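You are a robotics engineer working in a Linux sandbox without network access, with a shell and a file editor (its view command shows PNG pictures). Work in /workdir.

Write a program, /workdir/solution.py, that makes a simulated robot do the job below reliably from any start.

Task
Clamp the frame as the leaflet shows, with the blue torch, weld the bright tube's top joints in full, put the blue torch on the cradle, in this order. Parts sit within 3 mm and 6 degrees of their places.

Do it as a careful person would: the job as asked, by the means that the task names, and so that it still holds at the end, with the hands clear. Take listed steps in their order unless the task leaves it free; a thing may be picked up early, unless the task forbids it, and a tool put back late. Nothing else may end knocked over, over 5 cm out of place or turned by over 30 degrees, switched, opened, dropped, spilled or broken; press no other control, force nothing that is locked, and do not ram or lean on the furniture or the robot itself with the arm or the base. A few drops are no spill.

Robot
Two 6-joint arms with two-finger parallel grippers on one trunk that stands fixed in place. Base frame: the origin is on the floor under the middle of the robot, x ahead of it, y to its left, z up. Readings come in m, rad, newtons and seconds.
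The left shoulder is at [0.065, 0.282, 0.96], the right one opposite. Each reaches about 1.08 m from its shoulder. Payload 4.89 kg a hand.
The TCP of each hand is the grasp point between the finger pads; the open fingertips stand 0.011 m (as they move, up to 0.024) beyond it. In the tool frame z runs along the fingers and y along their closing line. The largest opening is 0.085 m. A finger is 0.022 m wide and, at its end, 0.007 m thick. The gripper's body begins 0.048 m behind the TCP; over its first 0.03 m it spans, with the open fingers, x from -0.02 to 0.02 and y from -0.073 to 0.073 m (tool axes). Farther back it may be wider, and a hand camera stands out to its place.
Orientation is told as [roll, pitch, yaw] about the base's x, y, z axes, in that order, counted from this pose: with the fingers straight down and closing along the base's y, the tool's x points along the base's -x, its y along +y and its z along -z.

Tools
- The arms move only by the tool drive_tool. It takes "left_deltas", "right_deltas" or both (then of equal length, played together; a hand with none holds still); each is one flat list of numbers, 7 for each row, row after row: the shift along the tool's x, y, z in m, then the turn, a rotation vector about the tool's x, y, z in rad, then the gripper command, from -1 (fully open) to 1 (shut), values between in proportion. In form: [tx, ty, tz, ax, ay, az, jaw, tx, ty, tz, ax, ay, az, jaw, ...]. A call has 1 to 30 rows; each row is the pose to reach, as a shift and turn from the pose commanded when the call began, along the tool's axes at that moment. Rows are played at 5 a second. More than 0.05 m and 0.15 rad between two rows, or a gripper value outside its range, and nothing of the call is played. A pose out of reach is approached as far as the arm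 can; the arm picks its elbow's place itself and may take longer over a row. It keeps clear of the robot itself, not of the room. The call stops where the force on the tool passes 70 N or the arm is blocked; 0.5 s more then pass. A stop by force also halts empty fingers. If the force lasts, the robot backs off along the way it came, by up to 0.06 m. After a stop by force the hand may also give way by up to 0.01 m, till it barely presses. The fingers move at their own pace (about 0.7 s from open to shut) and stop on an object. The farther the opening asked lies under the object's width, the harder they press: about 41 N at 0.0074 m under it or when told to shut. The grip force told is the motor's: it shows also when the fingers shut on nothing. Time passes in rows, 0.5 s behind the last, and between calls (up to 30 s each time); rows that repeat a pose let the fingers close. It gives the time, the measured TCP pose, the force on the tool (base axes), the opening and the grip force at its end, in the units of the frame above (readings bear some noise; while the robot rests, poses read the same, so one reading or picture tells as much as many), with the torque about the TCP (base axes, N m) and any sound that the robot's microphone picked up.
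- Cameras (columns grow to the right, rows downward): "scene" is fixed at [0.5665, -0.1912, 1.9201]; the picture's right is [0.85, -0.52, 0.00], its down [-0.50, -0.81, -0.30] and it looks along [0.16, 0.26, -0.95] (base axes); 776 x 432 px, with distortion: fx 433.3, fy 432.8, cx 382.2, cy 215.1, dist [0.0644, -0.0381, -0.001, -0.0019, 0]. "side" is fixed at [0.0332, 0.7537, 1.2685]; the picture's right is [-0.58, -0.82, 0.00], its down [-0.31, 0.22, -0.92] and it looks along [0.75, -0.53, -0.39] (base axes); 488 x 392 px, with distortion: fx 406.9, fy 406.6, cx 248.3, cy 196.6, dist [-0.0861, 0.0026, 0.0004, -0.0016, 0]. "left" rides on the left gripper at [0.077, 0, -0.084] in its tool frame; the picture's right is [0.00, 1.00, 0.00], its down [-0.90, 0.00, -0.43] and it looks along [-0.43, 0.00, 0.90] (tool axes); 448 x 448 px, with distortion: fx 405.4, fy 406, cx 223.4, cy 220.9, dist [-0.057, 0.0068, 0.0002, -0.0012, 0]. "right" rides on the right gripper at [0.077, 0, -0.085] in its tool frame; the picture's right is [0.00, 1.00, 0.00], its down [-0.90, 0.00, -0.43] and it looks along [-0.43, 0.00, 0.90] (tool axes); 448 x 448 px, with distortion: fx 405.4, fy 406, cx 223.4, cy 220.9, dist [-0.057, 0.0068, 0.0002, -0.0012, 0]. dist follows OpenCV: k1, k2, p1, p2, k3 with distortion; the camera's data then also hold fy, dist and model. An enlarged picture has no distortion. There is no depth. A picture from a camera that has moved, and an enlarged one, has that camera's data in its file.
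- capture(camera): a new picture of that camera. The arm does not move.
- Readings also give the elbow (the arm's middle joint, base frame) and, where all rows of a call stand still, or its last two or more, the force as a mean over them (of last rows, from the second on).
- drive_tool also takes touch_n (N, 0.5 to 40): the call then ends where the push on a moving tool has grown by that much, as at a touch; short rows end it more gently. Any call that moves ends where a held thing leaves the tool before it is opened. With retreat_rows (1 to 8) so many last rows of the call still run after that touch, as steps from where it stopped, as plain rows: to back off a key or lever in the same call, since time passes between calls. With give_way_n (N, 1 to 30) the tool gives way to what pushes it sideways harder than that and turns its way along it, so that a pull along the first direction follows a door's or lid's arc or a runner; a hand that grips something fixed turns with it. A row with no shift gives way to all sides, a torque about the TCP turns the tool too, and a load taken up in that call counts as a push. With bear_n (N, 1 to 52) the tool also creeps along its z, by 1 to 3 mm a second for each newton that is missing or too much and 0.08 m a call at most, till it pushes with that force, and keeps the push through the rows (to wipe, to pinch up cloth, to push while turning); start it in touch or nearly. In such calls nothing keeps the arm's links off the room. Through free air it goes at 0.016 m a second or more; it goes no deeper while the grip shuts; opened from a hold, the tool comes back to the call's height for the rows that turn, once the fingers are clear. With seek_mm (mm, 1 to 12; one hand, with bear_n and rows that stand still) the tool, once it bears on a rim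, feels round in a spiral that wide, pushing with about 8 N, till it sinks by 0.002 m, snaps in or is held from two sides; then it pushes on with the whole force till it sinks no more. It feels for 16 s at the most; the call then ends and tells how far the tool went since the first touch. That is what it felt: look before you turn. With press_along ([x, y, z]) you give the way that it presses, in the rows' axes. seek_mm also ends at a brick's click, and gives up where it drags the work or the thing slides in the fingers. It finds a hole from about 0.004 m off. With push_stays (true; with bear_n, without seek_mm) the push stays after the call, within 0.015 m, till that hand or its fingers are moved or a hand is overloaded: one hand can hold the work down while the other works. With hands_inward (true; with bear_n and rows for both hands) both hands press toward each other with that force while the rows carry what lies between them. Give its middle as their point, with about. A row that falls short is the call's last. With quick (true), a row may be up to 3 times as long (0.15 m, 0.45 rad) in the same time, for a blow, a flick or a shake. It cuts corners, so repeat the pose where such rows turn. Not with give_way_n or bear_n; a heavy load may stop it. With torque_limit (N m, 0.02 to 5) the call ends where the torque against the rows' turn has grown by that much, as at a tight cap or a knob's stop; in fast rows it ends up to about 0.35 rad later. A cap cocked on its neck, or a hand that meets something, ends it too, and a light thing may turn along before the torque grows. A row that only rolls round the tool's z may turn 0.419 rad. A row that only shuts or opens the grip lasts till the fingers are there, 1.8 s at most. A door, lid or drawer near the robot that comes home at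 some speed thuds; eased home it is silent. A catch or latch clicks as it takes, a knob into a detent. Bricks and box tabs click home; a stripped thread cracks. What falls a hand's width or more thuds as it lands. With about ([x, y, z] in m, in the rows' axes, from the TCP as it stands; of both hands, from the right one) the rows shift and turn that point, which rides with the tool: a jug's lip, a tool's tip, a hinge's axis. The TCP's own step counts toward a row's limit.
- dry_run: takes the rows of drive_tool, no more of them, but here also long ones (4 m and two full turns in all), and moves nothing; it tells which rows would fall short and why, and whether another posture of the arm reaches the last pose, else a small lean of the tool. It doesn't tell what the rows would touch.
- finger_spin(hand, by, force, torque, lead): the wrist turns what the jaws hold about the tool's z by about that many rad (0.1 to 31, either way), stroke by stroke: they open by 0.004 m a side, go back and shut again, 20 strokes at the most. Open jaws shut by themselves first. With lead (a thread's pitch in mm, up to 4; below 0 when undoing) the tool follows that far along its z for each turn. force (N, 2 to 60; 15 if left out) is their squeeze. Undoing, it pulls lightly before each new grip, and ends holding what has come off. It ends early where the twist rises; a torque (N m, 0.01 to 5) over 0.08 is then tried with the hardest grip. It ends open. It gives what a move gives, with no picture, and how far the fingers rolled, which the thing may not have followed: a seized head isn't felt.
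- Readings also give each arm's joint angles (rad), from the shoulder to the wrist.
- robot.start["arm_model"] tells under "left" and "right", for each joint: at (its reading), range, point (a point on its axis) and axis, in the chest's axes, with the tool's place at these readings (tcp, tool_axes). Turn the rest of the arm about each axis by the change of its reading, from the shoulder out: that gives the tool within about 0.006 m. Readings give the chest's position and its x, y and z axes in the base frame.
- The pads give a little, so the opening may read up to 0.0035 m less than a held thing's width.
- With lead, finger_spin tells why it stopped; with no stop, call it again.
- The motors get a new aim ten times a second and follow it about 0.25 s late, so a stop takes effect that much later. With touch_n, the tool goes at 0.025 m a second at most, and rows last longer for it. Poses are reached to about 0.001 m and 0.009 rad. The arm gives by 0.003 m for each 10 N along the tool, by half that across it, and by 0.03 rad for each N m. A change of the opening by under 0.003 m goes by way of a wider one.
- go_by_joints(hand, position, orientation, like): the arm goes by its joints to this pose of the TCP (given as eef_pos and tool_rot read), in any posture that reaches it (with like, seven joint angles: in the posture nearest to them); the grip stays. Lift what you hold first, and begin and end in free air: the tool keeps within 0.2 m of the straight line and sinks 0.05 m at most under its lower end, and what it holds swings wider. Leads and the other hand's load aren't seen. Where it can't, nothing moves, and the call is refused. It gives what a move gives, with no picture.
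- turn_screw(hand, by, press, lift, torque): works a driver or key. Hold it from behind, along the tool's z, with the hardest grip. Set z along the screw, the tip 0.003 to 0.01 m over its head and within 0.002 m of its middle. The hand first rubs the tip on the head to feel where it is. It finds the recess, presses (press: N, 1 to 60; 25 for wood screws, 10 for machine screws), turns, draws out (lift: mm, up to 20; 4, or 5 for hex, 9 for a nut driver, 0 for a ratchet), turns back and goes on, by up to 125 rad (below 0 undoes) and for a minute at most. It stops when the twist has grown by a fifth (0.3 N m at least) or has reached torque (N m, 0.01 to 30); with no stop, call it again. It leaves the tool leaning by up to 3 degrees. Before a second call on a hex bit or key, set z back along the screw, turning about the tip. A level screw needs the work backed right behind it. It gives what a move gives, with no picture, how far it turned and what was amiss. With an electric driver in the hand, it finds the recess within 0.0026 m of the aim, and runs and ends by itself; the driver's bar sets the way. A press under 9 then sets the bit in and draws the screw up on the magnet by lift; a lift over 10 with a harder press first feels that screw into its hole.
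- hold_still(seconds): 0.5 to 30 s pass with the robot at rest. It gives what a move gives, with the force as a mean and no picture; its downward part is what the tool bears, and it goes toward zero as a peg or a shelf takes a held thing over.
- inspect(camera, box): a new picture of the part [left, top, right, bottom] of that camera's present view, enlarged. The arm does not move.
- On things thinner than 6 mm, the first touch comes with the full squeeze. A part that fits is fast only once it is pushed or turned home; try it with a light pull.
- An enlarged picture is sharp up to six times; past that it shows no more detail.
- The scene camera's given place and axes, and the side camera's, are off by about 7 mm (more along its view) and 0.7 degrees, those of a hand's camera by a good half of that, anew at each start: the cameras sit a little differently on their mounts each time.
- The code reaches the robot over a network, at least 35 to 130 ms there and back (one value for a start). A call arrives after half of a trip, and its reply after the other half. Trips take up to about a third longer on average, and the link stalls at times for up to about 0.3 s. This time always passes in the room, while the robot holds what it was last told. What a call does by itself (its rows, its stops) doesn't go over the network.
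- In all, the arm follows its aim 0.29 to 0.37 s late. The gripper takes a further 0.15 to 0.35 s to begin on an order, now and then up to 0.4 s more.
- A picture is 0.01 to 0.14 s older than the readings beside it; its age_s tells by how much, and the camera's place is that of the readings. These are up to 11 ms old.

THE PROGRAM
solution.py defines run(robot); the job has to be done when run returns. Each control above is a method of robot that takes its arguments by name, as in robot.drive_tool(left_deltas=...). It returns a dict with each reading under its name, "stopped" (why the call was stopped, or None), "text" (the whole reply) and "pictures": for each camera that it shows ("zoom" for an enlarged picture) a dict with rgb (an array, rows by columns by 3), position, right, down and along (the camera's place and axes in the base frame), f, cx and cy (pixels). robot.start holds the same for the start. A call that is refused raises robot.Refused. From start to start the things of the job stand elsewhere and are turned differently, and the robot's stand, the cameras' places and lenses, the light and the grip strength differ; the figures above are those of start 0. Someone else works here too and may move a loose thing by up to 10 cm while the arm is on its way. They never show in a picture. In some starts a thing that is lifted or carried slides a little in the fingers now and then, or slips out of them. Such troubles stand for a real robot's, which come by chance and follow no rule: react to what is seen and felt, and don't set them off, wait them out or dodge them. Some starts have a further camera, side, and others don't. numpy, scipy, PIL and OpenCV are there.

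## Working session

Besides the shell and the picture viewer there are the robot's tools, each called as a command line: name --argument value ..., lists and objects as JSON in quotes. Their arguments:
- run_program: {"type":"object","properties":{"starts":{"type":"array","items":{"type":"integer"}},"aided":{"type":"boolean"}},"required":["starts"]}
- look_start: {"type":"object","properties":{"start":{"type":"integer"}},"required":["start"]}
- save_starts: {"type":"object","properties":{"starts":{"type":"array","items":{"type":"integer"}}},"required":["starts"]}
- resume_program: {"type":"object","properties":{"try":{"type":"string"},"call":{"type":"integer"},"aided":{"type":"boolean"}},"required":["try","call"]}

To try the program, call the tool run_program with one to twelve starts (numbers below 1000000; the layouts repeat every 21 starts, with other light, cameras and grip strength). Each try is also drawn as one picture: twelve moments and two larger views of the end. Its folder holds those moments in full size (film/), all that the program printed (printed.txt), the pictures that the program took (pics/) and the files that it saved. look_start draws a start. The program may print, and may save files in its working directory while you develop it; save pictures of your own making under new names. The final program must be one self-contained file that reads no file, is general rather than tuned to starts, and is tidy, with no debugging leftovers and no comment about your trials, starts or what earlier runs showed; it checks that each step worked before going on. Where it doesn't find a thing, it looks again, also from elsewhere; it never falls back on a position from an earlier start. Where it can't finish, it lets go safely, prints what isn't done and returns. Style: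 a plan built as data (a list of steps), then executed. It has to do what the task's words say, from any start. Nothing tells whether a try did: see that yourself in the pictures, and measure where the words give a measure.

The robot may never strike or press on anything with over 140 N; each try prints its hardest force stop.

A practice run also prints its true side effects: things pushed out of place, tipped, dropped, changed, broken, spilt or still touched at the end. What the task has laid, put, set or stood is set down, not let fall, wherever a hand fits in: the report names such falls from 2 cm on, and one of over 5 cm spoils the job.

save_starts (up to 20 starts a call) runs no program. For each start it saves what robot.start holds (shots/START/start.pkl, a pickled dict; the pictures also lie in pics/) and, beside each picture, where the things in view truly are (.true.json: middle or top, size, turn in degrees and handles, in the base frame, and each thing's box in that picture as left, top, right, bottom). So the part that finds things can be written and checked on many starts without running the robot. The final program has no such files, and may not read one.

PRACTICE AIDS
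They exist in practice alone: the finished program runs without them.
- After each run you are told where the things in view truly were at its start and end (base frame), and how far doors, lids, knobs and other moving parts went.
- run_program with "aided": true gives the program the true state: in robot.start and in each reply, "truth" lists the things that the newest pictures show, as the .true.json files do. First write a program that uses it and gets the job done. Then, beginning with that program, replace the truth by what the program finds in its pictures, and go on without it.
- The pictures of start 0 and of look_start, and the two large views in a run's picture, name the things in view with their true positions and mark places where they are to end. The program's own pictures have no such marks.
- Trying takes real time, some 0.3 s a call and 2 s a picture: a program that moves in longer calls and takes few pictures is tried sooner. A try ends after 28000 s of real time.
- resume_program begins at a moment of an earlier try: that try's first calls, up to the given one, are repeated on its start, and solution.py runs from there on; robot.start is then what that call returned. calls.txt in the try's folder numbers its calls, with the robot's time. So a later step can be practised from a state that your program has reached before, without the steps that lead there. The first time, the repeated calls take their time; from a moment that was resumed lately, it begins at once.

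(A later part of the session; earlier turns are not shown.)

```bash
cd /workdir; ls; ls src dev runs; wc -l src/*; cat build.sh; cat src/p1_geom.py
```

```text
build.sh
dev
m1.png
m2.png
pics
runs
shots
solution.py
src
start0
tools_montage.py
dev:
a1.py
a2.py
a3.py
a4.py
a5.py
a6.py
dv.py
e1.py
e2.py
e3.py
e4.py
e5.py
e6.py
lib0.py
meas.py
obs9.pkl
t_cal.py
t_dbg.py
t_ov.py
t_plan.py
t_prof.py

runs:
001_start0
003_start3
004_start9
005_start9
006_start9
007_start9
008_start9

src:
p1_geom.py
p2_things.py
p3_plan.py
p4_vision.py
  226 src/p1_geom.py
  124 src/p2_things.py
  363 src/p3_plan.py
  367 src/p4_vision.py
 1080 total
#!/bin/bash
# usage: build.sh [extra files appended]
cd /workdir; cat src/p[0-9]_*.py "$@" > solution.py
"""Clamp an H frame in its fixture, weld the tube's top joints and put the torch back.

Lengths are in mm and angles in degrees. A pose is a 4 x 4 matrix in the robot's base frame unless
said otherwise. The bench frame has its origin in the middle of the fixture plate's top, x toward the
leaflet and y along the plate. A box is a pose whose columns are scaled to its half sizes.
"""
import itertools
from dataclasses import dataclass

import cv2
import numpy as np
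from numpy.linalg import inv, norm
from scipy import ndimage
from scipy.optimize import least_squares
from scipy.spatial import ConvexHull
from scipy.spatial.transform import Rotation


class Setback(Exception):
    """An attempt at a step did not work."""


# ---------------------------------------------------------------------------------------- geometry

UP = np.array([0.0, 0.0, 1.0])
NEXT, LAST = [1, 2, 0], [2, 0, 1]


def cross(a, b):
    return a[..., NEXT] * b[..., LAST] - a[..., LAST] * b[..., NEXT]


def shift(x=0.0, y=0.0, z=0.0):
    pose = np.eye(4)
    pose[:3, 3] = x, y, z
    return pose


def turn(axis, degrees):
    pose = np.eye(4)
    pose[:3, :3] = Rotation.from_euler(axis, degrees, degrees=True).as_matrix()
    return pose


def twist(six):
    """The poses of shifts and rotation vectors."""
    six = np.asarray(six, float)
    pose = np.zeros(six.shape[:-1] + (4, 4))
    pose[..., :3, :3] = Rotation.from_rotvec(six[..., 3:], degrees=True).as_matrix()
    pose[..., :3, 3], pose[..., 3, 3] = six[..., :3], 1
    return pose


def untwist(pose):
    return np.r_[pose[:3, 3], Rotation.from_matrix(pose[:3, :3]).as_rotvec(degrees=True)]


def apart(a, b):
    """Distance and angle between two poses."""
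    six = untwist(inv(a) @ b)
    return norm(six[:3]), norm(six[3:])


def unit(vectors):
    return vectors / np.maximum(norm(vectors, axis=-1, keepdims=True), 1e-9)


def frame(origin, z, x):
    """Poses with the given z axis and their x axis as near to x as can be."""
    origin, z, x = np.broadcast_arrays(origin, unit(np.asarray(z, float)), np.asarray(x, float))
    y = unit(cross(z, x))
    pose = np.zeros(origin.shape[:-1] + (4, 4))
    pose[..., :3, :] = np.stack([cross(y, z), y, z, origin], axis=-1)
    pose[..., 3, 3] = 1
    return pose


def apply(pose, points):
    return np.asarray(points, float) @ pose[:3, :3].T + pose[:3, 3]


def straight(start, goal, step, angle=7.0):
    """Evenly spaced poses after start, up to goal."""
    six = untwist(inv(start) @ goal)
    count = int(np.ceil(max(norm(six[:3]) / step, norm(six[3:]) / angle, 1)))
    return [start @ twist(six * k / count) for k in range(1, count + 1)]


def box(x0, x1, y0, y1, z0, z1):
    centre = shift((x0 + x1) / 2, (y0 + y1) / 2, (z0 + z1) / 2)
    return centre @ np.diag([abs(x1 - x0) / 2, abs(y1 - y0) / 2, abs(z1 - z0) / 2, 1])


def rod(start, end, radius, extra=0.0):
    """Square boxes from start to end, reaching past both by extra."""
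    start, end = np.asarray(start, float), np.asarray(end, float)
    boxes = frame((start + end) / 2, end - start, np.array([0.001, 0.002, 1.0]))
    boxes[..., :3, :2] *= radius
    boxes[..., :3, 2] *= norm(end - start, axis=-1, keepdims=True) / 2 + extra
    return boxes


def grown(boxes, margin):
    boxes = boxes.copy()
    boxes[..., :3, :3] *= 1 + margin / norm(boxes[..., :3, :3], axis=-2, keepdims=True)
    return boxes


def separation(a, b):
    """The widest gap between pairs of boxes along any separating axis; below zero where they overlap."""
    half_a, half_b = norm(a[:, :3, :3], axis=1), norm(b[:, :3, :3], axis=1)
    axes_a = (a[:, :3, :3] / half_a[:, None]).transpose(0, 2, 1)
    turned = axes_a @ (b[:, :3, :3] / half_b[:, None])
    between, size = axes_a @ (b[:, :3, 3:] - a[:, :3, 3:]), np.abs(turned)
    half_a, half_b = half_a[:, :, None], half_b[:, None]
    faces_a = np.abs(between) - half_a - (size * half_b).sum(2, keepdims=True)
    faces_b = np.abs((turned * between).sum(1, keepdims=True)) - half_b - (size * half_a).sum(1, keepdims=True)
    edges = (np.abs(between[:, LAST] * turned[:, NEXT] - between[:, NEXT] * turned[:, LAST])
             - half_a[:, NEXT] * size[:, LAST] - half_a[:, LAST] * size[:, NEXT]
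             - half_b[..., NEXT] * size[..., LAST] - half_b[..., LAST] * size[..., NEXT])
    edges = np.where(size < 0.9999, edges / np.sqrt(np.maximum(1 - size ** 2, 1e-6)), -np.inf)
    return np.maximum(np.maximum(faces_a, faces_b), edges).max((1, 2))


def clearance(moving, fixed, enough=16.0):
    """For each set of moving boxes, its least separation from the fixed ones, up to enough."""
    centres, spans = moving[..., :3, 3], np.abs(moving[..., :3, :3]).sum(-1) + enough
    places, sizes = fixed[:, :3, 3], np.abs(fixed[:, :3, :3]).sum(-1)
    low, high = (centres - spans).min(1, keepdims=True), (centres + spans).max(1, keepdims=True)
    sets, others = np.nonzero(((low < places + sizes) & (high > places - sizes)).all(-1))
    pairs, members = np.nonzero((np.abs(centres[sets] - places[others, None]) < spans[sets] + sizes[others, None]).all(-1))
    least = np.full(len(moving), float(enough))
    np.minimum.at(least, sets[pairs], separation(moving[sets[pairs], members], fixed[others[pairs]]))
    return least


def hidden(eye, points, boxes):
    """Which points have one of the boxes between them and the eye."""
    local = inv(boxes)
    origin = (local[:, :3, :3] @ eye + local[:, :3, 3])[:, None]
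    rays = (points - eye) @ local[:, :3, :3].transpose(0, 2, 1) + 1e-12
    low, high = (-1 - origin) / rays, (1 - origin) / rays
    enter, leave = np.minimum(low, high).max(-1), np.maximum(low, high).min(-1)
    return ((enter < leave) & (enter < 1) & (leave > 0)).any(0)


class Shape:
    """A body made of convex pieces, with points along its edges for fitting it to pictures."""

    def __init__(self, pieces, colour, spacing=1.5):
        self.pieces = [np.asarray(piece, float) for piece in pieces]
        self.colour = colour
        self.corners = np.concatenate(self.pieces)
        self.middle = (self.corners.min(0) + self.corners.max(0)) / 2
        self.radius = norm(self.corners - self.middle, axis=1).max()
        hulls = [ConvexHull(piece) for piece in self.pieces]
        self.planes = [np.unique(hull.equations.round(6), axis=0) for hull in hulls]
        edges = [edge for hull in hulls for edge in self._edges(hull)]
        samples = []
        for start, end, one, other in edges:
            runs = int(np.ceil(norm(end - start) / (spacing * RUN)))
            for run in ((np.arange(runs * RUN) + 0.5) / (runs * RUN)).reshape(runs, RUN):
                points, along = start + run[:, None] * (end - start), unit(end - start)
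                if not self._seamless(points.mean(0), along, one):
                    samples.append((points, along, one, other, norm(end - start) / runs))
        self.runs, self.along, self.one, self.other, self.lengths = map(np.array, zip(*samples))

    @staticmethod
    def _edges(hull):
        for face, neighbours in enumerate(hull.neighbors):
            for neighbour in neighbours[neighbours > face]:
                one, other = hull.equations[[face, neighbour], :3]
                if one @ other < 0.999:
                    ends = np.intersect1d(hull.simplices[face], hull.simplices[neighbour])
                    yield *hull.points[ends], one, other

    def _seamless(self, point, along, normal):
        """Whether an edge is buried in the body or lies flush in a face."""
        angles = np.radians(np.arange(5, 360, 10))[:, None]
        ring = point + 0.2 * (np.cos(angles) * normal + np.sin(angles) * cross(along, normal))
        inside = np.any([(ring @ p[:, :3].T + p[:, 3] < 0).all(1) for p in self.planes], axis=0).sum()
        return inside == len(ring) or abs(inside - len(ring) / 2) <= 1

    def _met(self, eye, points, until):
        """Whether the rays from the eye to the points meet the body before that share of the way."""
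        met = np.zeros(len(points), bool)
        for planes in self.planes:
            slope = (points - eye) @ planes[:, :3].T + 1e-12
            reach = -(planes[:, :3] @ eye + planes[:, 3]) / slope
            enter = np.where(slope < 0, reach, -np.inf).max(1)
            met |= enter < np.minimum(np.where(slope > 0, reach, np.inf).min(1), until)
        return met

    def visible(self, eye):
        """The runs of edge points seen from the eye, their outward ways and which are on the outline."""
        middles = self.runs.mean(1)
        sight = unit(eye - middles)
        one, other = (self.one * sight).sum(1) > 0, (self.other * sight).sum(1) > 0
        sharp = (self.one * self.other).sum(1) < 0.9 - 0.3 * (len(self.pieces) == 1)
        keep = np.nonzero((one != other) | (one & other & sharp))[0]
        keep = keep[~self._met(eye, middles[keep] + 0.6 * sight[keep], 1)]
        outward = unit(cross(self.along[keep], sight[keep]))
        outward *= np.sign((outward * (self.one + self.other)[keep]).sum(1, keepdims=True) + 1e-9)
        return keep, outward, ~self._met(eye, middles[keep] + 0.4 * outward, np.inf)


RUN = 5  # edge points that are matched together


def prism(axis, start, end, section):
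    """Corners of a section drawn along an axis; the section gives the other two axes in order."""
    return np.array([np.insert(np.array(corner, float), axis, at) for at in (start, end) for corner in section])


def rounded(width, height, radius, facets=3):
    """Corners of a centred rectangle with round corners."""
    return [(sx * (width / 2 - radius + radius * np.cos(a)), sy * (height / 2 - radius + radius * np.sin(a)))
            for sx in (-1, 1) for sy in (-1, 1) for a in np.linspace(0, np.pi / 2, facets + 1)]


def cone(start, end, first, last, sides=12):
    """Corners of a round piece that tapers from one radius to another."""
    axes = frame(np.zeros(3), np.subtract(end, start), np.array([0.3, 1.0, 0.2]))
    angles = np.linspace(0, 2 * np.pi, sides, endpoint=False)[:, None]
    ring = np.cos(angles) * axes[:3, 0] + np.sin(angles) * axes[:3, 1]
    return np.concatenate([start + first * ring, end + last * ring])
```

```bash
cd /workdir; cat src/p2_things.py
```

```text
# ------------------------------------------------------------------------------------------ things

HANDS = ("left", "right")
SIDE = {"left": 1, "right": -1}
OTHER = {"left": "right", "right": "left"}
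FULL_OPENING = 85.0
CAMERA_MOUNT = shift(77, 0, -84.3) @ turn("z", 90) @ turn("x", -25.5)


def fingertip(opening):
    """How far the fingertips stand beyond the TCP."""
    return np.sqrt(57 ** 2 - (opening / 2 - 6) ** 2) - 31.5


def hand_boxes(narrow, wide=None):
    """The room that a hand takes while its fingers go between two openings; the fingers come first."""
    wide = narrow if wide is None else wide
    tip, back, inner, outer = fingertip(narrow), fingertip(wide), narrow / 2, wide / 2
    fingers = [box(-half, half, side * inner, side * (outer + thick), back - top, tip - bottom)
               for half, thick, top, bottom in ((11, 7, 38, 0), (11, 13, 40, 5.5), (15, 34, 60, 36))
               for side in (-1, 1)]
    body = [box(-20, 20, -43, 43, -100, -40), box(-17, 17, -outer - 36, outer + 36, -62, back - 56),
            box(-20, 20, -73, 73, -98, -56), box(-42, 42, -28, 28, -200, -97), box(-28, 28, -42, 42, -200, -97),
            box(-60, -30, -20, 20, -126, -79), box(59, 101, -19, 19, -119, -77), box(30, 80, -19, 19, -130, -97),
            box(-48, 48, -48, 48, -295, -190)]
    return np.array(fingers + body)


class Kind:
    """A sort of loose part: its looks, its room, the ways to hold it and the ways it lies."""

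    def __init__(self, name, shape, boxes, grasps, rests, symmetries):
        self.name, self.shape, self.boxes = name, shape, np.array(boxes)
        self.rests, self.symmetries = rests, symmetries
        self.outer = box(*np.c_[shape.corners.min(0), shape.corners.max(0)].ravel())
        grasps = [(pose, width, cost) for pose, width, cost in grasps
                  if clearance((pose @ hand_boxes(width + 4))[None], self.boxes)[0] > 1.2]
        self.grasps, self.widths, self.costs = map(np.array, zip(*grasps))


def pinches(width, centre, closing, depths, cost):
    """Grasps from all round the closing axis, with the fingertips some way past a centre."""
    return [(shift(*centre) @ closing @ turn("y", lean) @ turn("z", flip) @ shift(z=depth - fingertip(width)),
             width, cost + 0.12 * (depths[0] - depth))
            for lean in range(0, 360, 10) for flip in (0, 180) for depth in depths]


def make_nest():
    """The nest's origin is between its pins under its floor, with x toward its closed end."""
    wall = [(13.1, 6), (18.1, 6), (18.1, 20), (15.8, 20), (13.1, 16)]
    pieces = [prism(2, 0, 6, list(itertools.product((-19.8, 25.7), (-18.1, 18.1)))),
              prism(0, -19.8, 25.7, wall), prism(0, -19.8, 25.7, [(-y, z) for y, z in wall]),
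              prism(1, -13.1, 13.1, [(y + 7.6, z) for y, z in wall])]
    boxes = [box(-19.8, 25.7, -18.1, 18.1, 0, 6), box(20.7, 25.7, -18.1, 18.1, 0, 20), box(-17.4, 17.4, -4.9, 4.9, -11, 0)]
    boxes += [box(-19.8, 25.7, side * 13.1, side * 18.1, 0, 20) for side in (-1, 1)]
    across, lengthwise = np.eye(4), turn("z", 90)
    grasps = pinches(45.5, (3, 0, 7), lengthwise, (9, 5.5), 3.0)
    for x, cost in ((3, 0), (-7, 0.7), (13, 0.7), (-14, 2.5), (20, 2.5)):
        grasps += pinches(36.2, (x, 0, 10), across, (7, 4, 1, -2), cost)
    for side in (-1, 1):
        grasps += pinches(5.0, (0, side * 15.6, 15), across, (6.5, 4.5, 2.5), 3.0)
        grasps += pinches(20.0, (3, side * 11, 10), turn("x", 90), (4, 1), 1.5)
    rests = [shift(z=11), shift(z=25.7) @ turn("y", 90)] + [shift(z=18.1) @ turn("x", a) for a in (90, -90)]
    return Kind("nest", Shape(pieces, "yellow"), boxes, grasps, rests, [np.eye(4)])


def make_bar(name, length):
    """A square tube with its origin in its middle and x along it."""
    offsets = [x for x in (0, 12, 22, 32, 48, 64, 80) if x < length / 2 - 12]
    grasps = [grasp for x in offsets + [-x for x in offsets[1:]]
              for grasp in pinches(25.0, (x, 0, 0), np.eye(4), (7, 4, 1, -2), (x / 30) ** 2) if grasp[0][2, 2] < 0]
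    symmetries = [turn("z", yaw) @ turn("x", roll) for yaw in (0, 180) for roll in (0, 90, 180, 270)]
    return Kind(name, Shape([prism(0, -length / 2, length / 2, rounded(25, 25, 2.5))], None, 2.0),
                [box(-length / 2, length / 2, -12.5, 12.5, -12.5, 12.5)], grasps,
                [shift(z=12.5)], symmetries)


NEST, BEAM, TUBE = make_nest(), make_bar("beam", 190), make_bar("tube", 123)
NEST_PINS = [cone((x, 0, 0), (x, 0, -11), 4.9, 4.9) for x in (-12.5, 12.5)]

# The fixture and its surroundings, in the bench frame.
TABLE_Z, TABLE_FRONT = -32.0, -225.0
HOLES = np.array([(x, y, 0) for x in (-87.5, -62.5, 62.5, 87.5) for y in (-75, -25, 25, 75)], float)
TUBE_X, TOP_FACE_Z = 25.0, 31.0
TABLE = box(TABLE_FRONT, 600, -750, 750, -80, TABLE_Z)
PLATE = box(-112, 112, -170, 170, TABLE_Z, 0)
RACK = box(-191, -147, -175, 175, TABLE_Z, -20)
EARTH_LEAD = [(142, -115, 2), (190, -115, -22), (245, -190, -26), (265, -260, -26), (330, -295, 0)]
FITTINGS = np.array(
    [box(x - 7, x + 7, y - 7, y + 7, 0, 6) for x in (-91, 91) for y in (-147, 147)]
    + [box(TUBE_X - 18, TUBE_X + 18, y - 6, y + 6, 0, 20) for y in (-40, 40)]
    + [box(92, 144, -127, -103, -2, 10)] + [rod(a, b, 8) for a, b in zip(EARTH_LEAD, EARTH_LEAD[1:])])
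BACKDROP = np.array([box(280, 500, -240, 60, TABLE_Z, 200), box(290, 600, -490, -240, TABLE_Z, 260)])
TORCH_LEAD = np.array([box(55, 130, -700, -500, TABLE_Z, 75), box(130, 360, -720, -370, TABLE_Z, 40)])

# A toggle clamp. A lever's frame has its origin in the pivot and z along the handle.
CLAMP_X, LEVER_OPEN, LEVER_SHUT = -28.0, 62.0, 2.0      # the lever's lean from upright
LEVER = Shape([prism(2, 62, 118, rounded(13, 19, 6))], "red")


def lever_pose(side, lean):
    return shift(CLAMP_X, side * 149, 27) @ turn("z", 90 - 90 * side) @ turn("x", -lean)


def clamp_boxes(side, lean):
    """Boxes of a clamp in the bench frame; the lever's handle comes last."""
    mount = shift(CLAMP_X) @ turn("z", 90 - 90 * side)
    lowered = 80 * (LEVER_OPEN - lean) / (LEVER_OPEN - LEVER_SHUT)
    arm = mount @ shift(0, 127, 53) @ turn("x", 10 + lowered)
    return np.array([mount @ box(-22, 22, 113, 164, 0, 10), mount @ box(-14, 14, 117, 161, 0, 35),
                     mount @ box(-12, 12, 117, 137, 35, 63), arm @ box(-9, 9, -8, 8, 0, 70),
                     arm @ box(-8, 8, -24, 26, 44, 60), lever_pose(side, lean) @ box(-13, 13, -20, 9, 0, 62),
                     lever_pose(side, lean) @ box(-7, 7, -10, 10, 62, 119)])


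# The torch. Its frame lies on the handle's axis, with x toward the nozzle and z toward the trigger.
CRADLE_PLACE = shift(80, -370, 58) @ turn("z", 90)      # the torch at rest, in the bench frame
CRADLE = np.array([box(-106, 65, -30, 30, -90, -84)]
                  + [box(x - 6, x + 6, -half, half, low, high) for x in (39, -80)
                     for half, low, high in ((24, -84, -17), (31, -17, 12))])
TORCH_BOXES = np.array([box(-102, 56, -17, 17, -17, 17), box(12, 45, -8, 8, 17, 28), box(-137, -102, -11, 11, -11, 11),
                        box(56, 102, -7, 7, -7, 7), rod((100, 0, 0), (152, 0, -69), 9)])
```

```bash
cd /workdir; cat src/p3_plan.py
```

```text
# ---------------------------------------------------------------------------------------- planning

REACH, ROLL_LIMIT, MAX_LEAN = 810.0, 172.0, 62.0


class Posture:
    """Where an arm's joints stand for tool poses, with the elbow up."""

    def __init__(self, hand, shoulder, tools):
        self.side, self.shoulder, self.fingers = SIDE[hand], shoulder, tools[..., :3, 2]
        self.wrist = tools[..., :3, 3] - 242 * self.fingers
        out = self.wrist - shoulder
        offset = np.arcsin(134 / np.maximum(norm(out[..., :2], axis=-1), 135))
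        heading = np.arctan2(out[..., 1], out[..., 0]) + self.side * offset
        self.across = np.stack([-np.sin(heading), np.cos(heading), 0 * heading], axis=-1)
        self.neutral = unit(cross(self.across, self.fingers))
        self.knuckle = self.wrist + 100 * self.neutral
        self.forearm_end = self.knuckle + self.side * 134 * self.across
        self.stretch = norm(self.forearm_end - shoulder, axis=-1)
        self.roll = np.degrees(np.arctan2(-(self.neutral * tools[..., :3, 1]).sum(-1),
                                          (self.neutral * tools[..., :3, 0]).sum(-1)))

    def possible(self, spare=0.0):
        return ((self.stretch < REACH - spare) & (self.stretch > 280) & (np.abs(self.roll) < ROLL_LIMIT - spare / 2)
                & (np.abs((self.fingers * self.across).sum(-1)) < 0.93))

    def boxes(self):
        length = np.minimum(self.stretch, 816)[..., None]
        way = unit(self.forearm_end - self.shoulder)
        along = (425 ** 2 - 392 ** 2 + length ** 2) / (2 * length)
        elbow = self.shoulder + along * way + np.sqrt(425 ** 2 - along ** 2) * cross(way, self.across)
        inner = -self.side * 138 * self.across
        return np.stack([rod(self.shoulder + inner, elbow + inner, 60, 60), rod(elbow, self.forearm_end, 50, 50),
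                         rod(self.forearm_end, self.knuckle, 45, 45), rod(self.knuckle, self.wrist, 45, 45)], axis=-3)


@dataclass(eq=False)
class Part:
    kind: Kind
    pose: np.ndarray
    doubt: float = 0.0

    @property
    def centre(self):
        return apply(self.pose, self.kind.shape.middle)

    def boxes(self):
        return self.pose @ grown(self.kind.boxes, self.doubt)


@dataclass
class Transfer:
    """One hand's way of taking a part from where it lies to a target."""
    cost: float
    hand: str
    grasp: np.ndarray
    width: float
    opening: float
    lying: np.ndarray
    source: np.ndarray
    target: np.ndarray
    final: bool = True


class Cell:
    """What is known of the work place, and the planning of moves in it."""

    def __init__(self, shoulders):
        self.shoulders = shoulders
        self.bench = np.eye(4)
        self.leaflet = np.zeros((0, 4, 4))
        self.levers = {1: LEVER_OPEN, -1: LEVER_OPEN}
        self.loose, self.fitted = [], []
        self.cradle = self.torch = None
        self.tools = {}

    def posture(self, hand, tools):
        return Posture(hand, self.shoulders[hand], np.asarray(tools))

    def arm_boxes(self, hand):
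        tool = self.tools[hand]
        return np.concatenate([tool @ hand_boxes(0, FULL_OPENING), self.posture(hand, tool).boxes()])

    def clamps(self):
        return self.bench @ np.concatenate([clamp_boxes(side, lean) for side, lean in self.levers.items()])

    def obstacles(self, but=None):
        boxes = [self.bench @ np.array([TABLE, PLATE, RACK, *FITTINGS, *BACKDROP, *TORCH_LEAD]), self.clamps(),
                 self.leaflet, self.cradle @ CRADLE]
        if self.torch is not None:
            boxes.append(self.torch @ TORCH_BOXES)
        return np.concatenate(boxes + [part.boxes() for part in self.loose + self.fitted if part is not but])

    def room(self, hand, tools, boxes, obstacles, spare=0.0):
        """Clearance of boxes that ride on the tool, and of the arm; minus infinity where out of reach."""
        tools = np.asarray(tools)
        room = np.full(len(tools), -np.inf)
        reached = self.posture(hand, tools).possible(spare)
        if reached.any():
            room[reached] = np.minimum(clearance(tools[reached, None] @ boxes, obstacles),
                                       clearance(self.posture(hand, tools[reached]).boxes(), obstacles))
        return room

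    # Free moves. A state is a position, the fingers' direction and the wrist's roll.

    def state(self, hand, tool):
        return np.r_[tool[:3, 3], tool[:3, 2], self.posture(hand, tool).roll]

    def tools_at(self, hand, states):
        places, fingers, roll = states[..., :3], unit(states[..., 3:6]), np.radians(states[..., 6:])
        neutral = self.posture(hand, frame(places, fingers, (1, 0.01, 0.02))).neutral
        return frame(places, fingers, np.cos(roll) * neutral + np.sin(roll) * cross(fingers, neutral))

    def pulled_in(self, hand, states):
        """The states, moved toward the shoulder till they are within reach."""
        states = states.copy()
        for _ in range(2):
            beyond = np.maximum(self.posture(hand, self.tools_at(hand, states)).stretch - REACH + 5, 0)
            states[..., :2] += 1.1 * beyond[..., None] * unit(self.shoulders[hand][:2] - states[..., :2])
        return states

    def leg(self, hand, start, end, step):
        turning = np.degrees(norm(end[3:6] - start[3:6])) + abs(end[6] - start[6]) + norm(end[:2] - start[:2]) / 12
        count = int(np.ceil(max(norm(end[:3] - start[:3]) / step, turning / (step / 6.5), 1)))
        return self.tools_at(hand, np.linspace(start, end, count + 1)[1:])

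    def route(self, hand, start, goal, boxes, obstacles, load=None):
        """States along a free way between two tool poses, or None. A load is kept low and over the table."""
        first, last = self.state(hand, start), self.state(hand, goal)
        ends = self.room(hand, [start, goal], boxes, obstacles, -5)
        if ends[1] < 0:
            return None
        needed = min(14, *ends) - 1.5
        swerves = [(0, 0)] + [(r * np.cos(a), r * np.sin(a)) for r in (70, 150) for a in np.arange(8) * np.pi / 4]
        ways = [np.linspace(first, last, 5)]
        for rise, swerve, bend in itertools.product((0, 30, 60, 100, 150, 220), swerves, (0.5, 0.0, 1.0)):
            way = np.array([first, first, first + bend * (last - first), last, last])
            way[2, :2] = (first + last)[:2] / 2 + swerve
            way[1:4, 2] = max(first[2], last[2]) + rise
            ways.append(way)
        ways = np.array(ways)
        ways[:, 1:4] = self.pulled_in(hand, ways[:, 1:4])
        effort = norm(np.diff(ways[..., :3], axis=1), axis=2).sum(1) + (load is not None) * 2 * ways[..., 2].max(1)
        ways = ways[np.argsort(effort.round(), kind="stable")]

        def free(tools):
            good = self.room(hand, tools.reshape(-1, 4, 4), boxes, obstacles, -5).reshape(tools.shape[:-2]) >= needed
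            if load is not None:
                depth = (inv(self.bench) @ np.array([start, *tools.reshape(-1, 4, 4)]) @ load)[:, 0, 3]
                good &= depth[1:].reshape(good.shape) > min(TABLE_FRONT + 30, depth[0] - 2)
            return good

        for some in np.split(ways, [4, 24, 64, 128, 216]):
            for leg, share in itertools.product((3, 0, 1, 2), ((1.0, 0.5), (0.25, 0.75))):
                probes = some[:, leg, None] + np.array(share)[:, None] * np.diff(some, axis=1)[:, leg, None]
                some = some[free(self.tools_at(hand, probes)).all(1)] if len(some) else some
            for way in some:
                way = way[np.r_[True, norm(np.diff(way, axis=0), axis=1) > 1e-6]]
                if all(free(self.leg(hand, a, b, 16)).all() for a, b in zip(way, way[1:])):
                    return way
        return None

    def way_out(self, hand, tool, boxes, obstacles):
        """Tool poses that lead out of a tight place in straight lines, or None."""
        back = -tool[:3, 2]
        ways = [[length * way] for length in (45, 80) for way in (UP, back, unit(back + UP))]
        for length, angle in itertools.product((45, 90, 140), np.radians(np.arange(0, 360, 30))):
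            aside = length * np.array([np.cos(angle), np.sin(angle), 0])
            ways += [[aside, aside + 45 * UP], [aside]]
        needed = min(4, self.room(hand, [tool], boxes, obstacles, -5)[0] - 0.3)
        for wanted in (12, 6):
            ends = self.room(hand, [shift(*way[-1]) @ tool for way in ways], boxes, obstacles)
            for way in itertools.compress(ways, ends > wanted):
                stops = [tool] + [shift(*offset) @ tool for offset in way]
                poses = [pose for a, b in zip(stops, stops[1:]) for pose in straight(a, b, 6)]
                if self.room(hand, poses, boxes, obstacles, -5).min() >= needed:
                    return stops[1:]
        return None

    # Grasps.

    def ease(self, hand, tools):
        """The cost of tool poses by their lean alone; infinite where they, or a place above, are out of reach."""
        lean = np.degrees(np.arccos(np.clip(-tools[..., 2, 2], -1, 1)))
        reached = self.posture(hand, shift(z=HOVER) @ tools).possible(1) & self.posture(hand, tools).possible(3)
        return np.where(reached & (lean <= MAX_LEAN), (lean / 40) ** 2, np.inf)

    def grasp_costs(self, hand, part, pose, plays, among=True):
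        """For each of the kind's grasps with the part at a pose: its cost, and the opening that has room."""
        kind, obstacles = part.kind, self.obstacles(but=part)
        tools = pose @ kind.grasps
        ease = np.where(among, self.ease(hand, tools), np.inf)
        costs, openings = np.full(len(tools), np.inf), np.zeros(len(tools))
        for width, (rank, play) in itertools.product(np.unique(kind.widths), enumerate(plays)):
            tried = np.nonzero((kind.widths == width) & (ease + 0.8 * rank < costs))[0]
            wide = width + min(play, width + 5)
            room = self.room(hand, tools[tried], hand_boxes(width, wide), obstacles)
            total = np.where(room > 1.2, ease[tried] + 0.3 * np.maximum(4 - room, 0) + 0.8 * rank, np.inf)
            openings[tried] = np.where(total < costs[tried], wide, openings[tried])
            costs[tried] = np.minimum(total, costs[tried])
        return costs, openings

    def stances(self, part, pose, skewed):
        """The part's pose as the pads will leave it, with a cost: as it lies, or rocked about its length."""
        if not skewed:
            return [(pose, 0.0)]
        pivot = shift(*part.kind.shape.middle)
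        return [(shift(z=2) @ pose @ pivot @ turn("x", angle) @ inv(pivot), 2 + abs(angle) / 15)
                for angle in (-30, -22, -12, 12, 22, 30)]

    def transfers(self, part, pose, targets, skewed):
        """All ways to take a part from a pose to one of the targets, the best first."""
        kind, found = part.kind, []
        for hand, target in itertools.product(HANDS, targets):
            place = self.grasp_costs(hand, part, target, [RELEASE_PLAY])[0]
            for source, extra in self.stances(part, pose, skewed):
                pick, openings = self.grasp_costs(hand, part, source, PICK_PLAYS[:1 if skewed else 3], np.isfinite(place))
                rolls = self.posture(hand, np.array([source, target])[:, None] @ kind.grasps).roll
                costs = kind.costs + extra + pick + place + np.abs(rolls[1] - rolls[0]) / 400
                found += [Transfer(costs[k], hand, kind.grasps[k], kind.widths[k], openings[k], pose, source, target)
                          for k in np.nonzero(np.isfinite(costs))[0]]
        return sorted(found, key=lambda transfer: transfer.cost)

    def pick_ways(self, part, transfer):
        """The way in to a grasp and the way out with the part, or None."""
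        obstacles, tool = self.obstacles(but=part), transfer.source @ transfer.grasp
        held = np.concatenate([hand_boxes(transfer.width), inv(transfer.grasp) @ part.kind.boxes])
        around = np.concatenate([obstacles, transfer.lying @ part.kind.boxes])
        lifted = shift(z=FIRST_LIFT) @ tool
        if (self.room(transfer.hand, [lifted], held, obstacles)[0] < 0.5
                or self.room(transfer.hand, [tool], hand_boxes(transfer.opening), around)[0] < 1):
            return None
        way_in = self.way_out(transfer.hand, tool, hand_boxes(transfer.opening), around)
        way_out = way_in and self.way_out(transfer.hand, lifted, held, obstacles)
        return way_out and (way_in[::-1], [lifted] + way_out)

    def place_way(self, hand, tool, held, obstacles):
        """The way in to the hover over a place where a held part is to be put, or None."""
        above = shift(z=HOVER) @ tool
        room = self.room(hand, [above], held, obstacles)[0]
        if room < 2:
            return None
        way = [] if room > 15 else self.way_out(hand, above, held, obstacles)
        return None if way is None else way[::-1] + [above]

    def feasible(self, part, transfer):
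        hand, obstacles, tool = transfer.hand, self.obstacles(but=part), transfer.target @ transfer.grasp
        held = np.concatenate([hand_boxes(transfer.width), inv(transfer.grasp) @ part.kind.boxes])
        if self.room(hand, straight(tool, shift(z=HOVER) @ tool, 6), hand_boxes(transfer.width), obstacles).min() < 1:
            return False
        way_in = self.place_way(hand, tool, held, obstacles)
        ways = way_in and self.pick_ways(part, transfer)
        return bool(ways) and self.route(hand, ways[1][-1], way_in[0], held, obstacles, inv(transfer.grasp)) is not None

    def best_transfer(self, part, pose, targets, skewed=False):
        """The cheapest transfer that has free ways; close kin of one that hasn't are passed over."""
        failed = []
        for transfer in self.transfers(part, pose, targets, skewed):
            tools = np.array([transfer.source, transfer.target]) @ transfer.grasp
            if any(hand == transfer.hand and np.abs(tools - other)[:, :3, :3].max() < 0.1
                   and np.abs(tools - other).max() < 7 for hand, other in failed):
                continue
            if self.feasible(part, transfer):
                return transfer
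            failed.append((transfer.hand, tools))
            if len(failed) == 10:
                break
        return None

    def resting_places(self, part, rest):
        """Free poses on the table or amid the plate in which a part can be put down, and the room around them."""
        spots = [(-14, 0, 0)] + [(x, y, TABLE_Z) for x in range(-150, 101, 50) for y in range(-480, 521, 40)]
        poses = np.array([shift(*spot) @ turn("z", yaw) @ rest for spot in spots for yaw in range(0, 360, 30)])
        boxes = poses[:, None] @ part.kind.outer[None]
        front = (boxes[:, :, 0, 3] - np.abs(boxes[:, :, 0, :3]).sum(-1)).min(1)
        others = self.obstacles(but=part)[2:]
        overhead = np.concatenate([shift(z=height) @ boxes for height in (70, 110)], axis=1)
        room = np.minimum(clearance(self.bench @ boxes, others, 45), clearance(self.bench @ overhead, others, 80) - 35)
        room = np.where(poses[:, 2, 3] > 0, room, np.minimum(room, clearance(boxes, PLATE[None], 45)))
        keep = (room > 12) & (front > TABLE_FRONT + 30)
        return self.bench @ poses[keep], room[keep]

    def least_costs(self, part, places, ends, plays):
        """For each place a low estimate of the cost of a transfer between it and one of the ends."""
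        kind, least = part.kind, np.full(len(places), np.inf)
        for hand, (end, extra) in itertools.product(HANDS, ends):
            costs = kind.costs + extra + self.grasp_costs(hand, part, end, plays)[0]
            grasps = np.argsort(costs)[:min(100, np.isfinite(costs).sum())]
            if len(grasps):
                eases = self.ease(hand, places[:, None] @ kind.grasps[grasps])
                least = np.minimum(least, (costs[grasps] + eases).min(1))
        return least

    def next_transfer(self, part, pose, goal):
        """The best move of a part: to its goal, or else to a place from which it gets there more easily."""
        pose = max((pose @ s for s in part.kind.symmetries), key=lambda option: option[2, 2])
        goals = [goal @ s for s in part.kind.symmetries if s[2, 2] > 0.9]
        best = self.best_transfer(part, pose, goals)
        limit = best.cost - REGRASP_COST if best else np.inf
        for (rank, rest), skewed in itertools.product(enumerate(part.kind.rests), (False, True)):
            if limit < 0.5 + 3 * skewed or (rank and best):
                continue
            places, room = self.resting_places(part, rest)
            costs = self.least_costs(part, places, self.stances(part, pose, skewed), PICK_PLAYS[:1 if skewed else 3])
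            if rank == 0:
                costs += self.least_costs(part, places, [(end, 0) for end in goals], [RELEASE_PLAY])
            detour = norm(places[:, :3, 3] - pose[:3, 3], axis=1) + norm(places[:, :3, 3] - goal[:3, 3], axis=1)
            order = np.argsort(costs + detour / 300 - room / 45)
            for place in places[order[costs[order] < limit][:16:2]]:
                step = self.best_transfer(part, pose, [place], skewed)
                onward = step and rank == 0 and self.best_transfer(part, place, goals)
                if (onward and step.cost + onward.cost < limit) or (step and rank):
                    best, step.final = step, False
                    limit = step.cost + (onward.cost if onward else 0)
                    break
        return best

    def shove(self, part, goal):
        """For a part that no grasp fits: a hand and its tool poses for pushing it to where one does."""
        pose = max((part.pose @ s for s in part.kind.symmetries), key=lambda option: option[2, 2])
        obstacles, boxes = self.obstacles(but=part), pose @ part.kind.outer[None]
        for distance, axis, sign in itertools.product((30, 60, 90, 120), (0, 1, 2), (1, -1)):
            edge = sign * boxes[0, :3, axis]
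            if abs(unit(edge)[2]) > 0.7:
                continue
            way = unit(edge * (1, 1, 0))
            track = np.array([shift(*way * along) @ shift(z=1.5) for along in np.linspace(6, distance, 8)])
            middle = apply(inv(self.bench), part.centre + distance * way)
            if clearance(track[:, None] @ boxes, obstacles[1:]).min() < 1 or middle[0] < TABLE_FRONT + 45:
                continue
            behind = boxes[0, :3, 3] - edge - 24 * way
            for hand, lean, flip in itertools.product(HANDS, (0, 12, -12, 25, -25, 40), (1, -1)):
                fingers = np.sin(np.radians(lean)) * way - np.cos(np.radians(lean)) * UP
                start = frame(behind, fingers, flip * way) @ shift(z=-fingertip(0))
                end = shift(*(distance + 13) * way) @ start
                if self.room(hand, [start] + straight(start, end, 6), hand_boxes(0), obstacles).min() < 1.5:
                    continue
                way_in = self.way_out(hand, start, hand_boxes(0), np.concatenate([obstacles, boxes]))
                if not way_in:
                    continue
                if self.next_transfer(part, shift(*distance * way) @ pose, goal):
                    return hand, way_in[::-1] + [start], end
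                break
        return None

    def viewpoints(self, hand, mount, points, distance, boxes, obstacles):
        """Tool poses from which the hand's camera has the points in its middle, and a cost for each."""
        target = points.mean(0)
        leans = [(0, 0)] + list(itertools.product((15, 30, 45, 60), range(0, 360, 30)))
        tools = np.array([turn("z", toward) @ turn("y", lean) @ turn("z", yaw - toward) @ turn("x", 180)
                          for lean, toward in leans for yaw in range(0, 360, 30)])
        cameras = tools @ mount
        tools[:, :3, 3] = target - distance * cameras[:, :3, 2] - cameras[:, :3, 3]
        tools = tools[self.room(hand, tools, boxes, obstacles, 8) > 15]
        eyes = (tools @ mount)[:, :3, 3]
        covered = np.array([hidden(eye, points, obstacles).mean() for eye in eyes])
        return tools, 6 * covered + (1 + tools[:, 2, 2]) * 3 + (self.posture(hand, tools).roll / 200) ** 2


PICK_PLAYS, RELEASE_PLAY = (16.0, 9.0, 6.0), 6.0      # by how much the fingers stand wider than a part
FIRST_LIFT, HOVER, REGRASP_COST = 16.0, 32.0, 2.5
```

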